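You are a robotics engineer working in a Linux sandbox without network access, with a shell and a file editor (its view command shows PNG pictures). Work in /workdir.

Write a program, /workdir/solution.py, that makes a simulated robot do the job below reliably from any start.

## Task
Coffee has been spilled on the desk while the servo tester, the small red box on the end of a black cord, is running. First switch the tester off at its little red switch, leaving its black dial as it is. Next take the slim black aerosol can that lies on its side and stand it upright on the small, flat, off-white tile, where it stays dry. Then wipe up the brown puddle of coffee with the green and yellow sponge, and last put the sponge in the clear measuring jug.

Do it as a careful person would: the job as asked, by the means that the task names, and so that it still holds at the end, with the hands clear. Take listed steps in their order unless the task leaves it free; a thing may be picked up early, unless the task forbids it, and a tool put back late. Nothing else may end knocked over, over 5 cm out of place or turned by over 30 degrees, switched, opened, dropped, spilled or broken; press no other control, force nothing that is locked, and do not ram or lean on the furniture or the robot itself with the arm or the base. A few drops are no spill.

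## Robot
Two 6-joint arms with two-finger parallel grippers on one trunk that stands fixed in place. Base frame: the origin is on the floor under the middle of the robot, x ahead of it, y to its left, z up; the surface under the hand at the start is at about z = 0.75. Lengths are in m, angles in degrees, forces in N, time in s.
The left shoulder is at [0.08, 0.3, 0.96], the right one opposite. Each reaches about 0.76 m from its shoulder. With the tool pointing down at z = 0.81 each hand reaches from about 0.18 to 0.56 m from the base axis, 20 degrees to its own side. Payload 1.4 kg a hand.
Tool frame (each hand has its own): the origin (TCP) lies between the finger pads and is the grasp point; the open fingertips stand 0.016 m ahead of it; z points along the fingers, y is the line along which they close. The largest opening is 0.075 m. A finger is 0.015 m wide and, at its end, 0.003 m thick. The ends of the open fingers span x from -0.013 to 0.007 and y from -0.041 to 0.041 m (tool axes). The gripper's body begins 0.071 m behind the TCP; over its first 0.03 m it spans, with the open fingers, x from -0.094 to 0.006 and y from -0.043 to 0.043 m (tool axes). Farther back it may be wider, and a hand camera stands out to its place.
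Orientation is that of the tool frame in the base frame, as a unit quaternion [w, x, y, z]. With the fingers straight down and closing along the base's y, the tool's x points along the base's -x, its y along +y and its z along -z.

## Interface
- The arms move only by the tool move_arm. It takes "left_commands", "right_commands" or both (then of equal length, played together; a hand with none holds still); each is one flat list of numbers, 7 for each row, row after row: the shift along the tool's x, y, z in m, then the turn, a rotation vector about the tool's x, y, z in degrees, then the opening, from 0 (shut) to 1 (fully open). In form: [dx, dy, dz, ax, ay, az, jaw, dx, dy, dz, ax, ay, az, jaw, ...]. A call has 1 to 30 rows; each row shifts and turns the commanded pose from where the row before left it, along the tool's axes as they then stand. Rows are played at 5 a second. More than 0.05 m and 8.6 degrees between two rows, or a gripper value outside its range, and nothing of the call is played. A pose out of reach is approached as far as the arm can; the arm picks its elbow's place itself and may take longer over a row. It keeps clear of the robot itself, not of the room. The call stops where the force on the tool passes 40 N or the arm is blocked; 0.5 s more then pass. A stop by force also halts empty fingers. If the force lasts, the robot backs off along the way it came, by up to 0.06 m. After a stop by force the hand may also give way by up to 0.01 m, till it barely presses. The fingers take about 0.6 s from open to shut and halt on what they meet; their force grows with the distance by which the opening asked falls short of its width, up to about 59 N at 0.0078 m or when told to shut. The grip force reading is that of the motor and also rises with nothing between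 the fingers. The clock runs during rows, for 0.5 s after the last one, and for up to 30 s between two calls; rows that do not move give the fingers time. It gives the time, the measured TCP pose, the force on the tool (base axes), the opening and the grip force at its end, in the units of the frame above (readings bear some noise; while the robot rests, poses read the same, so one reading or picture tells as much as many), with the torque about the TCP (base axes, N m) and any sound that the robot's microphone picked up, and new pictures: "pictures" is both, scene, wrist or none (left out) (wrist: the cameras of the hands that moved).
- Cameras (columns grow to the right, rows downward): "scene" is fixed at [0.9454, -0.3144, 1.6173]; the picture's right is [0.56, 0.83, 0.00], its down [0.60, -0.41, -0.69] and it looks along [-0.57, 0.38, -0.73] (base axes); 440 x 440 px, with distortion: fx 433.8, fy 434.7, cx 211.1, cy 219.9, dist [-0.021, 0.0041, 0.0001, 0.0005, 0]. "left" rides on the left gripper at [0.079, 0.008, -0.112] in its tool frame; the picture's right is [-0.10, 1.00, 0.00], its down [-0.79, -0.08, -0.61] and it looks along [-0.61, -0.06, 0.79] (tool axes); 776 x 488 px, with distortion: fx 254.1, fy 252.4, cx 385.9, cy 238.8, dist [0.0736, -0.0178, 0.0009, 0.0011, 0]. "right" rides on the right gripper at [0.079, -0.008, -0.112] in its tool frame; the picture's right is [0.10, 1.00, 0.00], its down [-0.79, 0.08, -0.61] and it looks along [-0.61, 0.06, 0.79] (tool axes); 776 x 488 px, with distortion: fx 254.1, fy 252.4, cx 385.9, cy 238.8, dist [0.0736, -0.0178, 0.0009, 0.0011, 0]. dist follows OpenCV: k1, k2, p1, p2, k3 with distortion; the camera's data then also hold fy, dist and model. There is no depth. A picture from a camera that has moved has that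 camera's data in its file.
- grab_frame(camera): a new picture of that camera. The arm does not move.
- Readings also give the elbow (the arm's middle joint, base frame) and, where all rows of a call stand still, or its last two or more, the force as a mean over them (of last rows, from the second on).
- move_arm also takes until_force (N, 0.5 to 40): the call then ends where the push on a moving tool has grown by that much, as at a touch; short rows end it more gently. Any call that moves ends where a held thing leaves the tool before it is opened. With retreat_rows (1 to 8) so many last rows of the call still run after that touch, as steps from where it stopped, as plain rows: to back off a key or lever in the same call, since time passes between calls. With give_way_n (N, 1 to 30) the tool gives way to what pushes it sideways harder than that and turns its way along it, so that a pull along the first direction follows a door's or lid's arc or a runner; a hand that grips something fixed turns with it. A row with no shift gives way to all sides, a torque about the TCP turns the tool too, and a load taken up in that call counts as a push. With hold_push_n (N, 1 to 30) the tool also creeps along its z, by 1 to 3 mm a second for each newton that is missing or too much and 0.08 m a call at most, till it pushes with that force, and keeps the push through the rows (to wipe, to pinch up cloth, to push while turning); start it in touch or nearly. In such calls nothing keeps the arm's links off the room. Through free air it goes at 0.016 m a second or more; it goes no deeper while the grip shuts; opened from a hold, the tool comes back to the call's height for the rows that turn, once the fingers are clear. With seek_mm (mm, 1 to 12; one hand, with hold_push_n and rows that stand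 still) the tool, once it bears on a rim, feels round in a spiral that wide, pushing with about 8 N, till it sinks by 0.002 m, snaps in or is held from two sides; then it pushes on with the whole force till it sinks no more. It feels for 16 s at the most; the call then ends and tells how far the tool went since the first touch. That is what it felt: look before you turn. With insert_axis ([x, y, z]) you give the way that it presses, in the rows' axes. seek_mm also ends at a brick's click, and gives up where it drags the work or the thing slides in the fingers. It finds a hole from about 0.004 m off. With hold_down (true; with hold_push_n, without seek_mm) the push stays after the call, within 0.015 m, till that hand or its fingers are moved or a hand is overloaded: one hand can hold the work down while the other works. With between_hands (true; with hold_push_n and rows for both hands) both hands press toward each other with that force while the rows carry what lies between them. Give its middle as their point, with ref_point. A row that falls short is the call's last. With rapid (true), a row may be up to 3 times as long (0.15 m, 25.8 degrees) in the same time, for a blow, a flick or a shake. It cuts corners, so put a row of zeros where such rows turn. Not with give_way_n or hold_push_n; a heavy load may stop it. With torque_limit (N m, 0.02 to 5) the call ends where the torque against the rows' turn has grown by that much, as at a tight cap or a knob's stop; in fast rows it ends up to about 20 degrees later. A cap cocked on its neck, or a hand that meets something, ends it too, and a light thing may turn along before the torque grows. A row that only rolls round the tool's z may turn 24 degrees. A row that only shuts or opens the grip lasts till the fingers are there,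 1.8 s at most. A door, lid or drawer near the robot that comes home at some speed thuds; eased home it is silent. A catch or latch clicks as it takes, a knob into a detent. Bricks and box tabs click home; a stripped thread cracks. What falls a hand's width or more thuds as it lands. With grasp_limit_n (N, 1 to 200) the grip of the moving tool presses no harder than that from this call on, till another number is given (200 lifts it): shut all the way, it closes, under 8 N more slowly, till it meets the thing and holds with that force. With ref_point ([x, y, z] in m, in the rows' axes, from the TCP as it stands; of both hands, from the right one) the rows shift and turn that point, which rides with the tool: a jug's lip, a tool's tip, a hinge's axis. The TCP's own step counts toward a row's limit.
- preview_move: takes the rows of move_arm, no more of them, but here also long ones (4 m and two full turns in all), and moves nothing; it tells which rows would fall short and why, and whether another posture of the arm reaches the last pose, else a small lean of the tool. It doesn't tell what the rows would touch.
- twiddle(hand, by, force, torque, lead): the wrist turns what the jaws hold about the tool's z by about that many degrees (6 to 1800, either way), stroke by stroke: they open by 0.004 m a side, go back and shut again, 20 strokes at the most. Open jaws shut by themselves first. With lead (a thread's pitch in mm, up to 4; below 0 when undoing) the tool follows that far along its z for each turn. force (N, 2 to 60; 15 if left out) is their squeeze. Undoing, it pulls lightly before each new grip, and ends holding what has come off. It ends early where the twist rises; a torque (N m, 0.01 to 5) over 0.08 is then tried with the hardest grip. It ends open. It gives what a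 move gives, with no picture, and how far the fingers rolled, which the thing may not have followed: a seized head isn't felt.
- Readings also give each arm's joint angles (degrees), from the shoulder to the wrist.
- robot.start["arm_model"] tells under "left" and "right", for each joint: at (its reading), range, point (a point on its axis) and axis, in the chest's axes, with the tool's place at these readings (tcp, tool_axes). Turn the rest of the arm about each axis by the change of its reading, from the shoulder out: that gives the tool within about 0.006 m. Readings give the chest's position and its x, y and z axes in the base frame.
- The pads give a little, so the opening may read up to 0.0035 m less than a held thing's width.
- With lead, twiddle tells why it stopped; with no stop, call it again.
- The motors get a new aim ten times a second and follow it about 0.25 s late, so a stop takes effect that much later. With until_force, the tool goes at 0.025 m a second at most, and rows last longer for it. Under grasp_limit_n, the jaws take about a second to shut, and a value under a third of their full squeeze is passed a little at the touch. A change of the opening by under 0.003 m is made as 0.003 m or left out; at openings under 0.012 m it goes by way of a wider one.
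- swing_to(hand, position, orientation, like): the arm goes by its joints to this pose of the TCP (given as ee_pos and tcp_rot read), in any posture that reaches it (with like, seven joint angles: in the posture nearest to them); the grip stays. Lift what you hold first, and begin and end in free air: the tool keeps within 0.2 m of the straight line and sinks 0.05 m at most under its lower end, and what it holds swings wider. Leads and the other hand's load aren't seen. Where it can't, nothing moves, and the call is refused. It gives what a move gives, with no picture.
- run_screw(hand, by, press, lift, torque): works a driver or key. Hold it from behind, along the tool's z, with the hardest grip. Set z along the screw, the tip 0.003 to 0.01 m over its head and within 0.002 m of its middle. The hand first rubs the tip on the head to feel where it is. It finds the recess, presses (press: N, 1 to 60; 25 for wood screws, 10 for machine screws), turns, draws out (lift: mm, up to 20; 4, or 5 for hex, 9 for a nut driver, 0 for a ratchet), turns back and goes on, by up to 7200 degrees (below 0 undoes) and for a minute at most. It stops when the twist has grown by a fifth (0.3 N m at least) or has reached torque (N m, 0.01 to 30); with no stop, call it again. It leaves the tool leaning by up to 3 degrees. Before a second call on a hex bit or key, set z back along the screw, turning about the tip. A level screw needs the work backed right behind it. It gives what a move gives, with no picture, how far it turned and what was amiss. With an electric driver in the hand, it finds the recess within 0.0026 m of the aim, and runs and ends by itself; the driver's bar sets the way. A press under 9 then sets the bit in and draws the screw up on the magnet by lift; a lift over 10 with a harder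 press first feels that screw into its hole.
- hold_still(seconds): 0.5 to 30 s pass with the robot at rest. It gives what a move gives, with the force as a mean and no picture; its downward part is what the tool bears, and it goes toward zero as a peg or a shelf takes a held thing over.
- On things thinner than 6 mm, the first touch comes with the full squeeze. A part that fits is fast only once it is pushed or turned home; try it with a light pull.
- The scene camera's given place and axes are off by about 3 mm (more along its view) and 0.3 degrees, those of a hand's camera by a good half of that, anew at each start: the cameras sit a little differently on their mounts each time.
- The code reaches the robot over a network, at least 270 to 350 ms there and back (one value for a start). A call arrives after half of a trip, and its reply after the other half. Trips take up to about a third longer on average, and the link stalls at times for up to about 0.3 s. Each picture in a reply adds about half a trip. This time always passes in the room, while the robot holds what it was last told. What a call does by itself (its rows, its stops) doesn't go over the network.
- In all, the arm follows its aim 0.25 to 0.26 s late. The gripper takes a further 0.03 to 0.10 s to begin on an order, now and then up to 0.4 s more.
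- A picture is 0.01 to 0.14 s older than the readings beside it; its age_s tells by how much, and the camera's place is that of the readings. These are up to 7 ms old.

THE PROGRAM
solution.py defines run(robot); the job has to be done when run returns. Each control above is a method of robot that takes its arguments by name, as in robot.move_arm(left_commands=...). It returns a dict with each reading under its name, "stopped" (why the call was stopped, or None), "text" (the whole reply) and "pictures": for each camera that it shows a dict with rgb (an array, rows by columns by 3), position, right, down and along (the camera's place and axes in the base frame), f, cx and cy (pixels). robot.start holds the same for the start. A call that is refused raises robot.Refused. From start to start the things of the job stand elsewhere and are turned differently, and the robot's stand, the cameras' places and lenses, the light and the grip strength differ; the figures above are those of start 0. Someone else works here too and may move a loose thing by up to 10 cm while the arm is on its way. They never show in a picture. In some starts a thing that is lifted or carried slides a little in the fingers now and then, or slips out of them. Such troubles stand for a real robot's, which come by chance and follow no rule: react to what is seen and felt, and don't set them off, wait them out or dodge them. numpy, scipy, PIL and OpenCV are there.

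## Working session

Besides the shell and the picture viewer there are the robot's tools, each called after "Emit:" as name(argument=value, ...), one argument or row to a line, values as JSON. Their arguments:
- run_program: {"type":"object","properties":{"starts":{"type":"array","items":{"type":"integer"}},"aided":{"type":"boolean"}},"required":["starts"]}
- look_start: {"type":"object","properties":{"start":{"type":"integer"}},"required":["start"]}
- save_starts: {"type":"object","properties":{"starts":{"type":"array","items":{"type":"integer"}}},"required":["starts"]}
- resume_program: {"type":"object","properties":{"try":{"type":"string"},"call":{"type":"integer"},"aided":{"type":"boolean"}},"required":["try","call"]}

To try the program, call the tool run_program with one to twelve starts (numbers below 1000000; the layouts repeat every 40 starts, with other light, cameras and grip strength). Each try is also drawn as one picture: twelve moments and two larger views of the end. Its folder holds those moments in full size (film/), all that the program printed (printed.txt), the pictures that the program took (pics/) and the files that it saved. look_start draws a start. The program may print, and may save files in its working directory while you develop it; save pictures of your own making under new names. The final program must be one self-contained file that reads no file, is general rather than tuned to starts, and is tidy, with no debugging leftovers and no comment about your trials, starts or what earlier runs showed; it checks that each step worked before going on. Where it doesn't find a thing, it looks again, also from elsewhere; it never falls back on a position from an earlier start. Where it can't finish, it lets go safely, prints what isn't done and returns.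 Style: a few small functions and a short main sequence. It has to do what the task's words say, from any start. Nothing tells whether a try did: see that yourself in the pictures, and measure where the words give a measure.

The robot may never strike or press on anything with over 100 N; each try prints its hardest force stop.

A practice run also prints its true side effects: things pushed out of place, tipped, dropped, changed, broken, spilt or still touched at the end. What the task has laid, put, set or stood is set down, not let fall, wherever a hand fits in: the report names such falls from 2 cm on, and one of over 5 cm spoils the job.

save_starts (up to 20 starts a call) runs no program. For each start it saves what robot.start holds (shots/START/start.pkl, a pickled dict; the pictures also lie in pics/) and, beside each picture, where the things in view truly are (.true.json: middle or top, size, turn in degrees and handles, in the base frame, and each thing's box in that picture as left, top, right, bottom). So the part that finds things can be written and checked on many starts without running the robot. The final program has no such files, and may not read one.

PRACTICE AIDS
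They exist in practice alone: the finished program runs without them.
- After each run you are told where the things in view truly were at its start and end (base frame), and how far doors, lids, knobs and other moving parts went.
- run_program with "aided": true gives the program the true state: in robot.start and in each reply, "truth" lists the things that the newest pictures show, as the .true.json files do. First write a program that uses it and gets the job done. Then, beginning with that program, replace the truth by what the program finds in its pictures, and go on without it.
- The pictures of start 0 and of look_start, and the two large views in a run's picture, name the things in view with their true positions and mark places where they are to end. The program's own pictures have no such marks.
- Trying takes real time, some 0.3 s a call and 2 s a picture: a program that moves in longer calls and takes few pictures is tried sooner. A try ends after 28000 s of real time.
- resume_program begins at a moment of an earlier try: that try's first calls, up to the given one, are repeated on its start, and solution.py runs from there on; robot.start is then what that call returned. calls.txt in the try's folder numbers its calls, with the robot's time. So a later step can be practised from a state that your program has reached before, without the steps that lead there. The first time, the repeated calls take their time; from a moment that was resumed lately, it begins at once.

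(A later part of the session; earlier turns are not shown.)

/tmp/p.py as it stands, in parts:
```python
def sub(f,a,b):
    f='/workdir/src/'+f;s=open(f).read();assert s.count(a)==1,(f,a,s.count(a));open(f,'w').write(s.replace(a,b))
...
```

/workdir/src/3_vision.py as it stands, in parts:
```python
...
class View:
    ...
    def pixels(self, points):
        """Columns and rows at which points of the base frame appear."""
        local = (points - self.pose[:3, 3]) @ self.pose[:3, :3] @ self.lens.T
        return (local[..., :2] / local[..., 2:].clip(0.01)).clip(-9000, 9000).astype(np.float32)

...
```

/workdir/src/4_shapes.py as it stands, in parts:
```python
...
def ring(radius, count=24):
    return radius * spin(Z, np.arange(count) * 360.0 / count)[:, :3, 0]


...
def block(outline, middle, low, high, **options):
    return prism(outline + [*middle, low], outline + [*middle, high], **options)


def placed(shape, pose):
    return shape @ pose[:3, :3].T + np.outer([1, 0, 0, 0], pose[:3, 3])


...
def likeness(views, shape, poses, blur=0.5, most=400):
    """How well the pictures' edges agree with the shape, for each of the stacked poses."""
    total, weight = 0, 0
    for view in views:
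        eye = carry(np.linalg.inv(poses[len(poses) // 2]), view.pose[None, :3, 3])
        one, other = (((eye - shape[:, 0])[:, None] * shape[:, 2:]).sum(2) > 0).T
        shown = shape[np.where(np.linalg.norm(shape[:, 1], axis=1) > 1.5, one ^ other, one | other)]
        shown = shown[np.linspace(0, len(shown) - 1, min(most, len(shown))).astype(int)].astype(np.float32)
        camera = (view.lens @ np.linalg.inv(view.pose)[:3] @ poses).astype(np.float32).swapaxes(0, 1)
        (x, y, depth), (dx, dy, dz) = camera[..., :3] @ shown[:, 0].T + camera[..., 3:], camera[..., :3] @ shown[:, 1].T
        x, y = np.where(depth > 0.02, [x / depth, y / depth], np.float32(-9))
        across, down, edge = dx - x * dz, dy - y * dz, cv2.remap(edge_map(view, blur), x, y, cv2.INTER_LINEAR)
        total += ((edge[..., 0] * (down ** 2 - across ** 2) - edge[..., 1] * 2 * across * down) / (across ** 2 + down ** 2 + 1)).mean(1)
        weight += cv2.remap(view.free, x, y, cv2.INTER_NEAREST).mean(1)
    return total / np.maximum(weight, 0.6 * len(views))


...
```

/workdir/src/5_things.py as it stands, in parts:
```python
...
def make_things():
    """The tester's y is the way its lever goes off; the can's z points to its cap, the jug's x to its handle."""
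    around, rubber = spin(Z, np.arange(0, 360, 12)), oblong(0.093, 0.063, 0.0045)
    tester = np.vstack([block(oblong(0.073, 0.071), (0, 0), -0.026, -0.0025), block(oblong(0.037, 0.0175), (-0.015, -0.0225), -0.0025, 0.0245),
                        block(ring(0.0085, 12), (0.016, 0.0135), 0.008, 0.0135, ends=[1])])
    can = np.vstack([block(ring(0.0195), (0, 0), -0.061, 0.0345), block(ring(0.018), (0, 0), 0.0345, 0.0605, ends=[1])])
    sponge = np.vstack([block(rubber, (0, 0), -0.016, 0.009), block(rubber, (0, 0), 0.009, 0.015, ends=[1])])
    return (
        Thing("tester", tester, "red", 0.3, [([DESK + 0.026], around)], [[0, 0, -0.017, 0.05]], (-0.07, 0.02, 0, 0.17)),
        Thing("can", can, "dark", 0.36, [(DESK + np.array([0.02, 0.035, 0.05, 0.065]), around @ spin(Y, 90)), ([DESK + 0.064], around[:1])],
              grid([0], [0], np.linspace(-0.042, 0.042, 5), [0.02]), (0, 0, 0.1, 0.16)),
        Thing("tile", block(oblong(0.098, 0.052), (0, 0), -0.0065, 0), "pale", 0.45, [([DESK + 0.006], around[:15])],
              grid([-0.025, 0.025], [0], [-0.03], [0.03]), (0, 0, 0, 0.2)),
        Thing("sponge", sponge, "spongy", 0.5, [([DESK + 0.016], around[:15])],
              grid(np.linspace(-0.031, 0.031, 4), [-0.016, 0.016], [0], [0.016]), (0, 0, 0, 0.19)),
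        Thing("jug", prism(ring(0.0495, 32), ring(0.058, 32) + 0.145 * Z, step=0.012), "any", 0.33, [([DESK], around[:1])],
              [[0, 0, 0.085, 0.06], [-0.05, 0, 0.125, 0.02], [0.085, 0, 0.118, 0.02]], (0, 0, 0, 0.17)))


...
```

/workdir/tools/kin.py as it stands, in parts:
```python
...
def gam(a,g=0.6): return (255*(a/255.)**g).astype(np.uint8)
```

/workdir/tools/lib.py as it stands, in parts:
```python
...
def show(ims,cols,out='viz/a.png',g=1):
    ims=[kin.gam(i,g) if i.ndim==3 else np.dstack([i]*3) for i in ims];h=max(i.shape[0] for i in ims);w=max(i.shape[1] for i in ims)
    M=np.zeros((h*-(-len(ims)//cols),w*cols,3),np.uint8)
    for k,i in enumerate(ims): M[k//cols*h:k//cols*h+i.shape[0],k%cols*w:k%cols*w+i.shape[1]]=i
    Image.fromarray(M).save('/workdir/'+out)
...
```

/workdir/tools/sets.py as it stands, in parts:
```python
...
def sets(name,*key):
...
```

```bash
cd /workdir; cat src/6_switch.py src/7_can.py
```

```text
# ---------------------------------------------------------------- the switch

PIVOT = frame([-0.0215, 0.0165, 0])     # of the lever, in the tester's axes
LEVER = block(ring(0.0033, 12), (0, 0), 0.008, 0.022, step=0.002, ends=[1])


def lever_is_off(views, tester):
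    on, off = (refine(views, LEVER, tester.pose @ PIVOT @ spin(X, lean), [0.0004] * 3 + [0] * 3)[1] for lean in (22, -22))
    tag('lever', '', on=on, off=off)
    return off > on


def plan_squeeze(arm, tester):
    """The tool's pose in the tester's axes, with one finger behind the lever's tip and the other low beside the box."""
    heading, dip, roll = grid(range(-50, 1, 3), range(20, 41), range(-52, -33, 2)).T
    squeezes = PIVOT @ pointing([0, -0.007, 0.0176], heading, dip, roll) @ frame([0.002, 0.0227, -0.007])
    poses = tester.pose @ squeezes
    finger, camera = carry(poses, [[0.006, 0.03, 0.016], [0.082, 0, -0.122]])[..., 2].T - DESK
    free = leeway(arm, raised(poses, 0.02), raised(poses, 0.04), ignore=["tester"]).clip(max=0.008)
    free = np.minimum(free, arm.solve(poses)[1] / 1000)
    if free.max() < -0.004:
        raise Trouble("the switch is out of reach")
    merit = 3 * free.clip(max=0) + 0.3 * free - 0.6 * np.abs(finger - 0.004) + 0.4 * camera.clip(max=0.05) - 3e-5 * np.abs(heading + 25)
    i = merit.argmax()
    tag('plan', 'squeeze', hdr=[heading[i], dip[i], roll[i]], finger=finger[i], camera=camera[i], free=free[i])
    return squeezes[merit.argmax()]


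def squeeze(arm, tester, width):
    """The box slides if the lever is merely pushed, so the lever is squeezed toward the box's far side."""
    arm.grip(0.8, grasp_limit_n=20)
    grasp = plan_squeeze(arm, tester)
    travel(arm, arm.solve(raised(tester.pose @ grasp, 0.06))[0])
    confirm(arm, tester)
    pose = tester.pose @ grasp
    move(arm, raised(pose, 0.036), pace=0.3)
    arm.settle(raised(pose, 0.034))
    tag('over', '', arm=arm, want=raised(pose, 0.034))
    look(arm)
    move(arm, raised(pose, -0.003), pace=0.15)
    tag('down', '', arm=arm, want=pose)
    look(arm)
    if arm.tool[2, 3] < pose[2, 3] + 0.009:
        for jaw in np.linspace(0.8, width / 0.075, 4)[1:]:
            arm.grip(jaw)
            tag('shut', '', arm=arm, want=pose, width=arm.opening, force=arm.reply["right_grasp_force"])
            look(arm)
        arm.grip(0.8)
    move(arm, raised(arm.tool, 0.06))


def switch_off(job):
    for width in (0.03, 0.026, None):
        if lever_is_off(find(job.right, job.tester), job.tester):
            return
        if width:
            squeeze(job.right, job.tester, width)
    raise Trouble("the lever does not go over")


# ---------------------------------------------------------------- the can

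def stands_on(can, tile):
    x, y, _ = carry(np.linalg.inv(tile.pose), can.pose[None, :3, 3])[0]
    return can.pose[2, 2] > 0.9 and abs(x) < 0.034 and abs(y) < 0.014


def plan_standing(arm, tile, grasps):
    """For each grasp, the best pose of the tool that stands the can on the tile, and its merit."""
    along, turn = grid([0, -0.016, 0.016], range(0, 360, 2)).T
    poses = (tile.pose @ frame(np.outer(along, X) + 0.061 * Z) @ spin(Z, turn))[:, None] @ grasps
    merit = np.full(poses.shape[:2], -1.0)
    fair = arm.solve(poses)[1] > -3
    if fair.any():
        merit[fair] = leeway(arm, poses[fair], raised(poses[fair], 0.04), poses[fair] @ frame(-0.045 * Z)).clip(max=0.015)
    merit -= 0.2 * np.abs(along)[:, None]
    return poses[merit.argmax(0), np.arange(len(grasps))], merit.max(0)


def plan_can(arm, can, tile):
    """A grasp, in the can's axes, with which the can may be both lifted and stood on the tile."""
    middle, axis = can.pose[:3, 3], can.pose[:3, 2]
    if axis[2] > 0.9:
        heading, dip, roll, along = grid(heading_of(middle - arm.points[0]) + np.arange(-90, 91, 15), (40, 55), [0], [0.025]).T
    else:
        heading, dip, roll, along = grid([heading_of(-axis)], range(40, 141, 5), (0, 180), (0.01, 0.02, 0.03)).T
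    poses = pointing(middle + along[:, None] * axis + 0.003 * Z, heading, dip, roll)
    free = leeway(arm, poses, raised(poses, 0.07), frame(0.02 * axis + 0.01 * Z) @ poses, ignore=["can"])
    grasps, along, free = (np.linalg.inv(can.pose) @ poses)[free > -0.004], along[free > -0.004], free[free > -0.004]
    if not len(grasps):
        raise Trouble("the can cannot be grasped where it lies")
    merit = plan_standing(arm, tile, grasps)[1] + free.clip(max=0.004) - 0.1 * np.abs(along - 0.02)
    tag('plan', 'can', merit=merit.max(), along=along[merit.argmax()], free=free[merit.argmax()])
    if merit.max() < -0.015:
        raise Trouble("the can cannot be stood on the tile from where it lies")
    return grasps[merit.argmax()]


def carry_can(arm, can, tile):
    """Draw the can out a little toward its cap, clear of anything over its foot, then lift it and stand it up."""
    pick(arm, can, plan_can(arm, can, tile), 35, (0.03, 0.046))
    drawn = frame(0.02 * can.pose[:3, 2] + 0.008 * Z) @ arm.tool
    move(arm, raised(arm.tool, 0.006), drawn, raised(drawn, 0.04), pace=0.5)
    for _ in range(2):
        (place,), (merit,) = plan_standing(arm, tile, np.linalg.inv(arm.held)[None])
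        if merit < -0.015:
            raise Trouble("the can has turned too far in the fingers")
        travel(arm, arm.solve(raised(place, 0.04))[0], pace=0.8)
        check_hold(arm, can)
    (place,), _ = plan_standing(arm, tile, np.linalg.inv(arm.held)[None])
    touch_down(arm, place)
    move(arm, arm.tool)
    can.pose = arm.tool @ arm.held
    let_go(arm)
    move(arm, arm.tool @ frame(-0.05 * Z), pace=0.5)
    arm.room.enter(can)


def stand_can(job):
    arm, can, tile = job.right, job.can, job.tile
    for attempt in range(3):
        find(arm, tile, 3)
        find(arm, can)
        if stands_on(can, tile):
            return
        if attempt < 2:
            carry_can(arm, can, tile)
    raise Trouble("the can does not stay on the tile")
```

```bash
cd /workdir; cat src/8_sponge.py src/9_main.py src/dev.py; cat tools/lib.py tools/notes.py tools/sets.py tools/p.py
```

```text
# ---------------------------------------------------------------- the sponge

def stains(views, centre, colour):
    """The spots of the desk about the centre that the pictures show in a colour of coffee."""
    spots = sheet(centre, 0.2, DESK, 0.001)
    marks = share(views, colour, spots)
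    return spots[(patch(marks) if colour == "brown" else marks) > 0.6]


def wiping_loop(job, turn, margin):
    """Poses of the sponge that take it round the spill's rim, overlapping it by the margin but keeping off the tile."""
    rays, middle, sole = ring(1, 12), job.puddle.mean(0), carry(turn, job.sponge.shape[:, 0]) * [1, 1, 0]
    reach = (((job.puddle - middle) @ rays.T).max(0) + margin - (sole @ rays.T).max(0)).clip(0.012)
    spots = middle + (reach[:, None] * rays)[:, None] * np.linspace(1, -1, 17)[:, None]
    x, y, _ = np.moveaxis(np.abs(carry(np.linalg.inv(job.tile.pose), spots[:, :, None] + sole)), -1, 0)
    clear = beyond(x - 0.049, y - 0.026).min(-1) > 0.007
    return frame(spots[np.arange(len(rays)), clear.argmax(1)] + 0.016 * Z) @ turn


def plan_wipe(job, arm, grasps):
    """For each grasp, the best turn of the sponge for wiping, and its merit."""
    turns = spin(Z, np.arange(0, 360, 10))
    loops = np.array([wiping_loop(job, turn, 0.02)[::2] for turn in turns])
    merit = leeway(arm, loops[:, :, None] @ grasps, ignore=["sponge"]).min(1).clip(max=0.004)
    merit += 0.05 * leeway(arm, raised(loops, 0.03)[:, :, None] @ grasps, ignore=["sponge"]).min(1).clip(max=0.03)
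    return turns[merit.argmax(0)], merit.max(0)


def plan_drop(job, arm, grasps):
    """For each grasp, the best pose of the tool that holds the sponge end down in the jug's mouth, and its merit."""
    turn, tilt, height = grid(range(0, 360, 10), (55, 65), (0.11, 0.125, 0.14)).T
    lean = spin(Y, -tilt[:, None] * np.sign(grasps[:, 0, 3]))
    poses = (frame(job.jug.pose[:3, 3] + np.outer(height, Z)) @ spin(Z, turn))[:, None] @ lean @ grasps
    joints, free = ease(arm, poses, ["jug", "sponge"])
    centres, radii = (part[..., :len(HAND), :] if part.ndim > 1 else part[:len(HAND)] for part in arm.spheres(joints))
    x, y, z = np.moveaxis(carry(np.linalg.inv(job.jug.pose), centres), -1, 0)
    out = np.hypot(x, y)
    wall = np.minimum(beyond(np.abs(out - 0.057), z - 0.145), beyond(np.abs(x - 0.08) - 0.022, np.abs(y) - 0.01, z - 0.138))
    free = np.min([free, (wall - radii).min(-1) + 0.004, leeway(arm, raised(poses, 0.19 - height[:, None, None]), ignore=["jug", "sponge"])], 0)
    merit = free.clip(max=0.006) - 0.1 * (height[:, None] - 0.11)
    return poses[merit.argmax(0), np.arange(len(grasps))], merit.max(0)


def take_sponge(job, arm, wiping):
    """Grasp the sponge toward one end, at a slant, so that it can wipe and then go into the jug end first."""
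    find(arm, job.sponge)
    end, dip = grid((0, 180), range(50, 131, 5)).T
    grasps = spin(Z, end) @ pointing([-0.018, 0, 0.006], 0, dip)
    poses = job.sponge.pose @ grasps
    free = leeway(arm, poses, raised(poses, 0.07), ignore=["sponge"])
    grasps, free = grasps[free > -0.004], free[free > -0.004]
    if not len(grasps):
        raise Trouble("the sponge cannot be grasped where it lies")
    merits = [free.clip(max=0.004), plan_drop(job, arm, grasps)[1]] + ([plan_wipe(job, arm, grasps)[1]] if wiping else [])
    merit = np.min(merits, 0) + 0.2 * np.sum(merits, 0)
    tag('plan', 'sponge', merits=np.array(merits)[:, merit.argmax()], dip=np.degrees(np.arcsin(-grasps[merit.argmax(), 2, 2])))
    if merit.max() < -0.02:
        raise Trouble("no grasp of the sponge serves")
    pick(arm, job.sponge, grasps[merit.argmax()], 15, (0.015, 0.068))
    move(arm, raised(arm.tool, 0.04))


def wipe(job):
    arm = job.wiper
    if arm.held is None:
        take_sponge(job, arm, True)
    for margin in (0.018, 0.024, 0.028):
        grasp = np.linalg.inv(arm.held)
        (turn,), _ = plan_wipe(job, arm, grasp[None])
        inner, outer = (wiping_loop(job, turn, overlap) @ grasp for overlap in (0, margin))
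        middle = frame(inner[:, :3, 3].mean(0), turn_of(inner[0]))
        travel(arm, arm.solve(raised(middle, 0.03))[0])
        touch_down(arm, middle)
        press = arm.tool[2, 3] - middle[2, 3] - 0.007
        move(arm, *raised(np.array([*inner, *outer, *outer[:1], *outer[::-1], middle]), press), pace=0.45)
        move(arm, raised(middle, 0.04))
        left = stains(survey(arm, arm.room.spill, 3), arm.room.spill, "stained")
        left = left[np.linalg.norm(left[:, None] - job.puddle[::40], axis=2).min(1) < 0.025]
        tag('wiped', '', left=len(left))
        if len(left) < 40:
            return
    raise Trouble("some coffee is left")


def in_jug(job, arm):
    """Whether the sponge shows inside the jug."""
    views = find(arm, job.jug, 3)
    inside = np.mean([share(views, "spongy", sheet(job.jug.pose[:3, 3], 0.03, DESK + height, 0.005)) for height in (0.04, 0.055, 0.07)])
    tag('inside', '', inside=inside)
    return inside > 0.3


def stow(job):
    arm = job.wiper
    if arm.held is None:
        if in_jug(job, arm):
            return
        take_sponge(job, arm, False)
    find(arm, job.jug)
    (drop,), _ = plan_drop(job, arm, np.linalg.inv(arm.held)[None])
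    above = raised(drop, DESK + 0.215 - (drop @ arm.held)[2, 3])
    travel(arm, arm.solve(above)[0], pace=0.8)
    arm.settle(above, 0.002)
    confirm(arm, job.jug)
    check_hold(arm, job.sponge)
    (drop,), _ = plan_drop(job, arm, np.linalg.inv(arm.held)[None])
    move(arm, raised(drop, 0.05), pace=0.3)
    arm.settle(raised(drop, 0.05), 0.002)
    move(arm, drop, pace=0.25)
    tag('drop', '', arm=arm, want=drop)
    let_go(arm, 0.9)
    move(arm, raised(drop, 0.08), pace=0.4)
    if not in_jug(job, arm):
        raise Trouble("the sponge is not in the jug")


# ---------------------------------------------------------------- the job

class Job:
    """The arms and the things."""

    def __init__(self, robot):
        self.robot, self.left, self.right = robot, Arm(robot, "left"), Arm(robot, "right")
        self.things = self.tester, self.can, self.tile, self.sponge, self.jug = make_things()
        self.puddle = self.wiper = None


def get_bearings(job):
    """Lift both hands, calibrate the right arm and find where everything is."""
    scene = [View(job.robot.start["pictures"]["scene"])]
    ahead = np.array([0.42, -0.1, DESK])
    sponge = find_blob(scene, "spongy", DESK + 0.03, 0.04, ahead, 1.1)
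    centre = ahead if sponge is None else sponge
    spill = find_blob(scene, "brown", DESK, 0.045, centre, 0.5)
    room = job.left.room = job.right.room = Room(job.right.points[0], centre * [1, 1, 0] + DESK * Z if spill is None else spill)
    for arm, lift in ((job.left, 9), (job.right, 5)):
        arm.follow([arm.joints - np.radians([0, lift, 0, 0, 0, 0])])
    park(job.left)
    for count in (8, 10):
        views = survey(job.right, room.spill, count)
        spill = find_blob(views, "brown", DESK, 0.045, room.spill, 0.6)
        if spill is not None:
            break
    else:
        raise Trouble("the spill was not found")
    room.spill, room.yards["spill"] = spill, (*spill[:2], 0.15)
    calibrate(job.right)
    for thing in job.things:
        thing.pose, fit = locate(views, thing, spill, 0.9 if thing in (job.tester, job.jug) else 0.5)
        tag('first', thing.name, pose=thing.pose, fit=fit, arm=job.right)
        if fit < thing.sure:
            find(job.right, thing)
        room.enter(thing)
    room.floor = CLUTTER


def take_over(job):
    """Let the arm that best reaches both the spill and the jug measure the spill and what stands near it."""
    places = np.array([job.right.room.spill, job.jug.pose[:3, 3]])
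    arm = job.wiper = min((job.left, job.right), key=lambda arm: np.linalg.norm((places - arm.points[0])[:, :2], axis=1).max())
    if arm is job.left:
        park(job.right)
        arm.room.posts.pop("left", None)
    views = survey(arm, arm.room.spill, 4 if arm.views else 8)
    job.puddle = stains(views, arm.room.spill, "brown")
    if len(job.puddle) < 500:
        raise Trouble("the spill was not found")
    arm.room.spill = job.puddle.mean(0)
    for thing in (job.tile, job.can):
        pose, fit = locate(views, thing, thing.pose[:3, 3], 0.06)
        tag('again', thing.name, pose=pose, fit=fit, arm=arm)
        thing.pose = pose if fit > thing.sure else thing.pose
        arm.room.enter(thing)


def recover(job):
    for arm in (job.left, job.right):
        if arm.held is not None and arm.opening < 0.012:
            let_go(arm)
        if arm.held is None and arm.tool[2, 3] < CLUTTER:
            arm.grip(1.0)
            arm.glide(raised(arm.tool, 0.05), pace=0.5)


def run(robot):
    job = Job(robot)
    for step in (get_bearings, switch_off, stand_can, take_over, wipe, stow):
        for attempt in range(1 if step is switch_off else 2):
            try:
                step(job)
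                break
            except Trouble as trouble:
                print(step.__name__, trouble)
                recover(job)
    park(job.wiper)


# ================================================================ DEV ONLY
import pickle, traceback, time
np.set_printoptions(precision=4, suppress=True, linewidth=170)
LOG = []
NOTES = []
class Logged:
    def __init__(s, robot):
        s.robot = robot; s.start = robot.start; s.Refused = robot.Refused; s.truth = {}; s.keep('start', {}, robot.start)
    def keep(s, name, kw, r):
        e = {k: v for k, v in r.items() if k != 'pictures'}
        e['pictures'] = {c: {k: v for k, v in p.items() if k != 'rgb'} for c, p in r.get('pictures', {}).items()}
        e['call'] = (name, kw); LOG.append(e)
        for t in r.get('truth') or []: s.truth[t['name']] = t
    def __getattr__(s, name):
        def f(**kw):
            r = getattr(s.robot, name)(**kw); s.keep(name, kw, r)
            ex = [l for l in r['text'].split('\n') if not l.startswith(('left_', 'right_', 'chest', 't:', 'stops so far')) and 'joints allow' not in l and l.strip() and name != 'grab_frame']
            if ex: print('  [%d]' % (len(LOG) - 1), ' | '.join(ex)[:300])
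            return r
        return f
def tag(*a, **k):
    arm = k.pop('arm', None)
    if arm: k.update(side=arm.side, tool=arm.tool, errors=arm.errors.copy(), opening=arm.opening)
    NOTES.append((len(LOG) - 1, a, k))
def desk_of(robot):
    t = robot.truth.get('charging tile')
    G = spin(Z, t['yaw'] + 90); G[:3, 3] = np.array(t['top']) - G[:3, :3] @ [0.53, 0.04, 0.756]
    return G
def run(robot):
    robot = Logged(robot)
    try: main(robot)
    except Exception as e: print(' < '.join(f'{f.name}:{f.lineno}' for f in traceback.extract_tb(e.__traceback__)[::-1]), repr(e))
    finally: pickle.dump((LOG, NOTES), open('log.pkl', 'wb'))
"offline access to the program's parts, a kinematic stand-in for the robot, and run logs"
import sys,glob,types,pickle,json; sys.path.insert(0,'/workdir/tools')
import kin
from PIL import Image
exec(''.join(open(f).read() for f in sorted(glob.glob('/workdir/src/[0-9]_*.py'))))
np.set_printoptions(precision=3,suppress=True,linewidth=170)
class Fake:
    Refused=RuntimeError
    def __init__(s,n):
        s.start=kin.load(n);s.truth=kin.truth(n);s.r={k:v for k,v in s.start.items() if k!='pictures'};s.rows=s.bad=0
        s.arm={h:Arm(s,h) for h in('left','right')};s.T={h:a.tool for h,a in s.arm.items()};s.q={h:a.read for h,a in s.arm.items()}
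    def move_arm(s,**kw):
        for h in s.T:
            rows=np.reshape(kw.get(h+'_commands',[]),(-1,7));assert len(rows)<=30
            for w in rows:
                assert np.linalg.norm(w[:3])<=.05 and np.linalg.norm(w[3:6])<=8.6,w
                s.T[h]=s.T[h]@frame(w[:3],np.radians(w[3:6]));s.q[h],room=s.arm[h].solve(s.T[h],s.q[h]);s.rows+=1
                if room<-20: s.bad+=1
                s.r[h+'_opening']=w[6]*.075
            s.r[h+'_ee_pos']=s.T[h][:3,3].tolist();s.r[h+'_tcp_rot']=np.roll(Rotation.from_matrix(s.T[h][:3,:3]).as_quat(),1).tolist();s.r[h+'_joint angles']=np.insert(np.degrees(s.q[h]),2,0).tolist()
        return dict(s.r,text='',stopped=None)
    def grab_frame(s,camera): return s.start
def tag(*a,**k): pass
def desk_of(robot):
    t=robot.truth.get('charging tile');G=spin(Z,t['yaw']+90);G[:3,3]=np.array(t['top'])-G[:3,:3]@[0.53,0.04,0.756];return G
def load_run(name):
    "log entries with their pictures"
    d=f'/workdir/runs/{name}';L,N=pickle.load(open(d+'/log.pkl','rb'))
    F={c:iter(sorted(glob.glob(f'{d}/pics/*_{c}.png'),key=lambda f:int(f.split('/')[-1].split('_')[0]))) for c in('left','right','scene')}
    for i,e in enumerate(L):
        for c,p in e['pictures'].items(): p['rgb']=np.array(Image.open(next(F[c])).convert('RGB'))
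    return L,N
def show(ims,cols,out='viz/a.png',g=1):
    ims=[kin.gam(i,g) if i.ndim==3 else np.dstack([i]*3) for i in ims];h=max(i.shape[0] for i in ims);w=max(i.shape[1] for i in ims)
    M=np.zeros((h*-(-len(ims)//cols),w*cols,3),np.uint8)
    for k,i in enumerate(ims): M[k//cols*h:k//cols*h+i.shape[0],k%cols*w:k%cols*w+i.shape[1]]=i
    Image.fromarray(M).save('/workdir/'+out)
SPILL=[0.459,-0.061,.75]
def replay(name,side,upto=None,calib=True,pick=None):
    "the arm with the run's wrist pictures remembered"
    L,N=load_run(name);a=Arm(types.SimpleNamespace(start=L[0]),side)
    loads={i:k['load'] for i,t,k in N if 'load' in k}
    for i,e in enumerate(L[:upto]):
        if 't' in e: a.note(e)
        if side in e['pictures'] and (pick is None or pick(i)):
            a.load=loads.get(i,np.zeros((0,5)));v=View(e['pictures'][side],a);v.call=i;remember(a,v)
    a.spill=carry(desk_of(Fake(int(name.split('start')[1])%40)),[SPILL])[0]
    if calib and a.matches: a.room=Room(a.points[0],a.spill);calibrate(a);calibrate(a)
    return a,L,N
def cached(name,side='right'):
    out=[]
    for rgb,lens,pose,free,call in pickle.load(open(f'/tmp/views_{name}_{side}.pkl','rb')):
        v=View.__new__(View);v.edges={};v.rgb,v.lens,v.pose,v.free,v.call=rgb,lens,pose,free,call;out.append(v)
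    return out
def crop(v,centre,size=.07,px=220,g=.7,marks=()):
    c=v.pixels(np.array([centre]))[0];h=size*v.lens[0,0]/max(((centre-v.pose[:3,3])@v.pose[:3,2]),.05);k=px/2/h
    im=kin.gam(cv2.warpAffine(v.rgb,np.array([[k,0,px/2-k*c[0]],[0,k,px/2-k*c[1]]]),(px,px),flags=cv2.INTER_CUBIC),g).copy()
    for P,col in marks:
        for p in (v.pixels(np.array(P))-c)*k+px/2: cv2.circle(im,tuple(np.round(p).astype(int).tolist()),1,col,-1)
    return im
def shown(v,shape,pose):
    S=placed(shape,pose);one,other=(((v.pose[:3,3]-S[:,0])[:,None]*S[:,2:]).sum(2)>0).T
    return S[np.where(np.linalg.norm(S[:,1],axis=1)>1.5,one^other,one|other),0]
def near(V,p,n): return sorted([v for v in V if v.plan(v.free,np.array([[p]]))[1].all()],key=lambda v:np.linalg.norm(v.pose[:3,3]-p))[:n]
RUNS=('009_start3','009_start8','010_start5','010_start13','010_start20')
def views_of(name,side='right',lo=0,hi=10**6,errors=None):
    "a run's wrist views with the calibration that held at the next note"
    L,N=load_run(name);a=Arm(types.SimpleNamespace(start=L[0]),side);V=[]
    for i,e in enumerate(L[:hi+1]):
        if 't' in e and e['call'][0]!='grab_frame': a.note(e)
        if i>=max(lo,1) and side in e['pictures']:
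            k=[k for j,t,k in N if j>=i and k.get('side')==side];k=k[0] if k else [k for j,t,k in N if k.get('side')==side][-1]
            a.errors=k['errors'] if errors is None else errors
            v=View(e['pictures'][side],a);v.pose=camera_poses(a,[v],a.errors)[0];v.call=i;v.tool=a.tool;V.append(v)
    return V,a,L,N
def noted(N,*key): return [dict(k,call=i) for i,t,k in N if t[:len(key)]==key]
"print a run's notes, poses in the desk frame (and against the truth where there is one)"
exec(open('/workdir/tools/lib.py').read())
def truths(n):
    r=types.SimpleNamespace(truth=kin.truth(n%40));G=desk_of(r);T=r.truth;c=np.array(T['sponge']['corners'])
    jug=frame([*T['jug']['top'][:2],.75])@spin(Z,T['jug']['yaw']) if 'jug' in T else G@frame([.45,.27,.75])
    return G,dict(tester=G@frame([.739,-.028,.776])@spin(Z,56.7)@np.linalg.inv(PIVOT),can=G@pointing([.451,-.185,.814],169,0),tile=G@frame([.53,.04,.756])@spin(Z,90),jug=jug,
      sponge=frame(T['sponge']['centre'])@spin(Z,heading_of(max((c[1]-c[0],c[2]-c[1]),key=lambda v:np.hypot(*v[:2])))))
def mm(v): return '('+' '.join('%.1f'%x for x in np.array(v)*1000)+')'
def notes(name,only=None):
    L,N=pickle.load(open(f'/workdir/runs/{name}/log.pkl','rb'));G,TR=truths(int(name.split('start')[1]))
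    print('==',name)
    for i,a,k in N:
        if only and a[0] not in only: continue
        k=dict(k);s=f'[{i}] {a[0]} {a[1]} {k.pop("side","")[:1]}';tool=k.pop('tool',None);k.pop('errors',None);op=k.pop('opening',None);k.pop('load',None)
        if 'pose' in k:
            p=k.pop('pose')
            if 'was' in k:
                w=k.pop('was');s+=' moved '+mm((p-w)[:3,3])+' %.1fdeg'%np.degrees(np.linalg.norm(turn_of(np.linalg.inv(w)@p)))
            else:
                t=TR[a[1]];ax=2 if a[1]=='can' else 0;d=(heading_of(p[:3,ax])-heading_of(t[:3,ax])+180)%360-180
                if a[1] in('tile','sponge'): d=(d+90)%180-90
                if a[1]=='can' and p[2,2]>.9: t=TR['tile']@frame(.061*Z);s+=' STANDING';d=0
                s+=' off '+mm((p-t)[:3,3])+' %.0fdeg'%d
        if 'want' in k: s+=' miss '+mm((tool-k.pop('want'))[:3,3])
        if a[0] in('picked','hold'): s+=' opening %.4f'%op
        print(s,' '.join(f'{n}={np.round(v,3)}' for n,v in k.items()))
if __name__=='__main__':
    only=[a for a in sys.argv[1:] if 'start' not in a]
    for a in sys.argv[1:]:
        if 'start' in a or a.isdigit():
            for d in sorted(glob.glob(f'/workdir/runs/{a}*' if a.isdigit() else f'/workdir/runs/{a}')): notes(d.split('/')[-1],[o for o in only if not o.isdigit()])
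"view sets of logged runs, cached: (name, call, kind, views, truth poses, gauge)"
exec(open('/workdir/tools/notes.py').read().split("if __name__")[0])
import os
def sets(name,*key):
    f=f'/tmp/sets_{name}_{"_".join(key)}.pkl'
    if not os.path.exists(f):
        L,N=pickle.load(open(f'/workdir/runs/{name}/log.pkl','rb'));out=[];VV={}
        for k in noted(N,*key):
            if k['side'] not in VV: VV[k['side']]=views_of(name,k['side'])[:2]
            V,a=VV[k['side']];lo=max([i for i,t,_ in N if i<k['call']]+[0])
            W=[v for v in V if lo<v.call<=k['call']]
            for v,p in zip(W,camera_poses(a,W,k['errors'])): v.pose=p
            out.append((k,[dict(v.__dict__) for v in W],{t['name']:t for e in L[:k['call']+1] for t in e.get('truth') or []}))
        pickle.dump(out,open(f,'wb'))
    for k,D,T in pickle.load(open(f,'rb')):
        W=[View.__new__(View) for d in D]
        for v,d in zip(W,D): v.__dict__=d
        yield k,W,T
def sub(f,a,b):
    f='/workdir/src/'+f;s=open(f).read();assert s.count(a)==1,(f,a,s.count(a));open(f,'w').write(s.replace(a,b))
def between(f,a,b,new):
    f='/workdir/src/'+f;s=open(f).read();i=s.index(a);j=s.index(b,i) if b else len(s);open(f,'w').write(s[:i]+new+s[j:])
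```

View /workdir/start0/pics/000_scene.png

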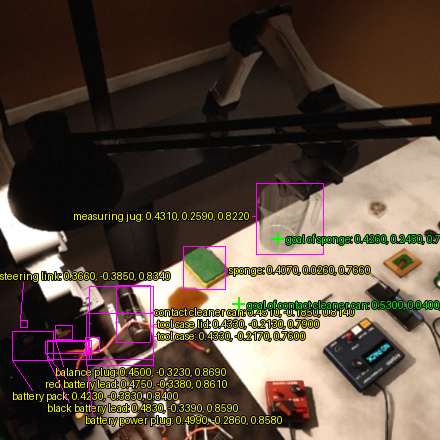

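```bash
cd /workdir; ls runs; ls runs/017_start5 runs/017_start5/film; python3 tools/notes.py 017
```

```text
002_start1
004_start1
005_start1
006_start11
007_start1
008_start1
008_start7
008_start9
009_start13
009_start20
009_start3
009_start8
010_start13
010_start20
010_start5
011_start13
011_start20
012_start5
013_start5
014_start5
015_start5
016_start5
017_start3
017_start5
runs/017_start5:
calls.txt
film
film.png
log.pkl
pics
printed.txt
solution.py

runs/017_start5/film:
00_0s.png
01_28s.png
02_63s.png
03_93s.png
04_120s.png
05_173s.png
06_214s.png
07_275s.png
08_353s.png
09_450s.png
10_563s.png
11_674s.png
== 017_start3
[20] first tester r off (1.9 -0.0 -4.1) -1deg fit=0.528
[20] caps   caps=[0.262 0.114]
[20] first can r off (-23.3 5.1 -5.2) 2deg fit=0.368
[20] first tile r off (0.9 -1.3 -0.9) -0deg fit=0.635
[20] first sponge r off (1.8 -0.4 2.0) -0deg fit=0.771
[20] first jug r off (4.7 3.4 -0.8) -11deg fit=0.52
[28] find tester r off (1.1 -2.1 -3.5) 0deg fit=0.569
[28] lever   on=0.45 off=0.107
[29] plan squeeze  hdr=[-17.  27. -52.] finger=-0.005 camera=0.037 free=0.006
[31] confirm tester r moved (-1.4 1.8 1.1) 1.0deg fit=0.591
[36] over  r miss (-1.5 2.4 0.6) 
[38] down  r miss (-0.3 0.6 2.3) 
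[40] shut  r miss (0.8 0.7 2.2) width=0.05 force=4.5
[42] shut  r miss (1.4 3.9 4.7) width=0.038 force=0.0
[44] shut  r miss (1.3 5.3 7.2) width=0.03 force=7.6
[55] find tester r off (5.6 -1.3 -3.6) 0deg fit=0.582
[55] lever   on=0.098 off=0.462
[62] find tile r off (3.9 -0.5 0.1) -1deg fit=0.65
[71] caps   caps=[0.024 0.214]
[71] find can r off (3.4 -1.8 -4.2) 2deg fit=0.363
[71] plan can  merit=0.008 along=0.02 free=0.025
[74] confirm can r moved (6.9 0.5 -2.2) 2.3deg fit=0.47
[81] picked can r opening 0.0378 
[85] hold can r moved (-1.5 -0.3 -0.1) 0.4deg opening 0.0378 fit=0.57
[89] hold can r moved (2.1 -14.6 2.2) 17.5deg opening 0.0378 fit=0.477
[102] find tile r off (3.0 1.2 0.3) -0deg fit=0.64
[110] caps   caps=[ 0.036 -0.129]
[110] find can r off (20.9 -117.4 -8.3) -163deg fit=0.386
[120] caps   caps=[ 0.026 -0.208]
[120] find can r off (-14.0 -219.8 10.5) 90deg fit=0.324
[132] caps   caps=[0.055 0.217]
[132] find can r off (350.9 -163.9 -12.2) 105deg fit=0.35
[146] caps   caps=[ 0.037 -0.028]
[146] find can r off (693.0 -239.8 -46.2) 128deg fit=0.285
[162] caps   caps=[ 0.035 -0.003]
[162] find can r off (672.3 -209.4 -43.0) 126deg fit=0.287
[181] again tile l off (-1.8 -15.4 -1.4) -2deg fit=0.662
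[181] caps   caps=[ 0.028 -0.014]
[181] again can l off (346.9 -141.2 10.6) -178deg fit=0.261
[189] find sponge l off (-3.2 -8.6 2.4) -0deg fit=0.683
[189] plan sponge  merits=[0.004 0.006 0.006] dip=50.0
[193] confirm sponge l moved (0.1 -6.2 1.0) 0.5deg fit=0.773
[201] picked sponge l opening 0.0335 
[207] touch  l over=0.002
[218] wiped   left=111
[222] touch  l over=0.001
[233] wiped   left=0
[241] find jug l off (8.0 -6.1 -5.5) -13deg fit=0.613
[246] confirm jug l moved (-1.3 -2.8 -0.8) 4.5deg fit=0.567
[247] hold sponge l moved (1.1 -8.2 -3.5) 1.9deg opening 0.0300 fit=0.3
[251] drop  l miss (-1.0 -0.9 1.3) 
[260] find jug l off (5.9 -6.5 -2.0) 101deg fit=0.592
[260] inside   inside=0.5659999847412109
== 017_start5
[20] first tester r off (2.0 1.4 -1.5) -1deg fit=0.519
[20] caps   caps=[0.072 0.19 ]
[20] first can r off (-28.4 6.1 -0.9) 2deg fit=0.366
[20] first tile r off (2.6 -1.1 0.2) -1deg fit=0.662
[20] first sponge r off (2.6 -1.8 4.5) 1deg fit=0.767
[20] first jug r off (2.9 -2.4 3.9) 136deg fit=0.386
[29] find tester r off (5.1 2.7 -1.4) 1deg fit=0.562
[29] lever   on=0.515 off=0.067
[30] plan squeeze  hdr=[-26.  40. -44.] finger=0.004 camera=0.067 free=0.008
[32] confirm tester r moved (-2.6 -0.6 2.7) 0.3deg fit=0.635
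[37] over  r miss (-0.4 2.1 1.1) 
[39] down  r miss (0.4 0.1 -2.9) 
[41] shut  r miss (3.7 -0.1 -1.0) width=0.052 force=0.6
[43] shut  r miss (3.1 0.1 -2.6) width=0.04 force=0.0
[45] shut  r miss (2.8 0.4 -2.7) width=0.031 force=15.0
[57] find tester r off (6.5 2.5 -0.9) 1deg fit=0.545
[57] lever   on=0.15 off=0.367
[63] find tile r off (2.9 -2.2 -0.4) -0deg fit=0.643
[72] caps   caps=[-0.038  0.039]
[72] find can r off (3.3 -0.6 -5.6) 0deg fit=0.381
[72] plan can  merit=0.019 along=0.02 free=0.019
[75] confirm can r moved (8.9 0.7 1.6) 0.7deg fit=0.57
[83] find tile r off (3.0 -1.1 -1.1) -0deg fit=0.636
[91] caps   caps=[0.025 0.146]
[91] find can r off (5.1 1.1 -4.2) -0deg fit=0.437
[91] plan can  merit=0.019 along=0.02 free=0.021
[94] confirm can r moved (4.8 -3.0 1.3) 0.1deg fit=0.581
[97] picked can r opening 0.0378 
[100] hold can r moved (0.1 5.7 -0.0) 12.2deg opening 0.0378 fit=0.592
[104] hold can r moved (0.3 -0.2 15.0) 0.2deg opening 0.0378 fit=0.629
[106] touch  r over=0.012
[116] find tile r off (113.5 -79.3 3.0) 89deg fit=0.507
[125] find tile r off (245.8 103.2 -2.6) -87deg fit=0.592
[135] find tile r off (413.9 276.3 -6.8) 90deg fit=0.655
[153] again tile l off (455.0 230.6 -2.9) 64deg fit=0.138
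[153] again can l STANDING off (-1.0 14.8 -2.9) 0deg fit=0.44
[161] find sponge l off (6.3 2.5 -0.7) 1deg fit=0.61
[161] plan sponge  merits=[0.004 0.006 0.005] dip=50.0
[164] confirm sponge l moved (3.4 0.3 0.6) 0.4deg fit=0.588
[169] picked sponge l opening 0.0353 
[173] touch  l over=-0.001
[182] wiped   left=69
[185] touch  l over=-0.0
[195] wiped   left=0
[204] find jug l off (4.7 6.3 1.6) -151deg fit=0.611
[208] confirm jug l moved (-1.2 -4.8 3.3) 0.3deg fit=0.68
[209] hold sponge l moved (-0.8 -3.5 -19.4) 5.2deg opening 0.0328 fit=0.422
[212] drop  l miss (2.7 0.4 1.1) 
[221] find jug l off (7.7 3.6 -0.7) -155deg fit=0.521
[221] inside   inside=0.31299999356269836
```

```bash
cd /workdir; cat > /tmp/e.py <<'EOF'
exec(open('/workdir/tools/p.py').read())
sub('4_shapes.py','''def placed(shape, pose):
    return shape @ pose[:3, :3].T + np.outer([1, 0, 0, 0], pose[:3, 3])
''','''def hoop(radius, height):
    """A line round an upright cylinder."""
    out = ring(1)
    return np.stack([radius * out + height * Z, np.cross(Z, out), out, out], 1)
''')
sub('4_shapes.py','''    total, weight = 0, 0
''','''    total, weight = np.zeros((2, len(poses)))
''')
sub('4_shapes.py','''        shown = shown[np.linspace''','''        if not len(shown):
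            continue
        shown = shown[np.linspace''')
sub('4_shapes.py','np.where(depth > 0.02, [x / depth, y / depth], np.float32(-9))','np.where(depth > 0.02, np.array([x, y]) / depth.clip(0.02), np.float32(-9))')
sub('5_things.py','''    can = np.vstack([block(ring(0.0195), (0, 0), -0.061, 0.0345), block(ring(0.018), (0, 0), 0.0345, 0.0605, ends=[1])])
''','''    can = np.vstack([block(ring(0.019), (0, 0), -0.061, 0.034, ends=[0]), block(ring(0.0168), (0, 0), 0.04, 0.0597, step=0.005, ends=[1]),
                     *(hoop(0.019, height) for height in (-0.042, -0.028, 0.0345, 0.0352))])
''')
EOF
python3 /tmp/e.py
cat >> tools/lib.py <<'EOF'
def placed(shape,pose): return shape @ pose[:3, :3].T + np.outer([1, 0, 0, 0], pose[:3, 3])
EOF
cat > /tmp/v.py <<'EOF'
exec(open('/workdir/tools/sets.py').read())
T={t.name:t for t in make_things()}
ims=[]
for run in ('017_start5','017_start3'):
    for k,V,tr in list(sets(run,'hold','can'))[:1]+list(sets(run,'hold','sponge'))[:1]:
        v=V[-1];im=kin.gam(v.rgb,.7).copy()
        nm='can' if len(ims)%2==0 else 'sponge'
        for p in v.pixels(shown(v,T[nm].shape,k['was'])): cv2.circle(im,tuple(np.round(p).astype(int).tolist()),1,(0,255,0),-1)
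        ims.append(im[:,130:650]);print(np.linalg.inv(k['tool'])@k['was'])
show(ims,2)
EOF
python3 /tmp/v.py
```

```text
[[ 0.766 -0.     0.643 -0.011]
 [-0.    -1.    -0.     0.   ]
 [ 0.643 -0.    -0.766  0.017]
 [ 0.     0.     0.     1.   ]]
[[-0.766  0.    -0.643 -0.01 ]
 [ 0.     1.    -0.    -0.   ]
 [ 0.643 -0.    -0.766  0.016]
 [ 0.     0.     0.     1.   ]]
[[ 0.574 -0.     0.819 -0.015]
 [-0.    -1.    -0.     0.   ]
 [ 0.819 -0.    -0.574  0.014]
 [ 0.     0.     0.     1.   ]]
[[-0.766  0.    -0.643 -0.01 ]
 [ 0.     1.     0.     0.   ]
 [ 0.643  0.    -0.766  0.016]
 [ 0.     0.     0.     1.   ]]
```

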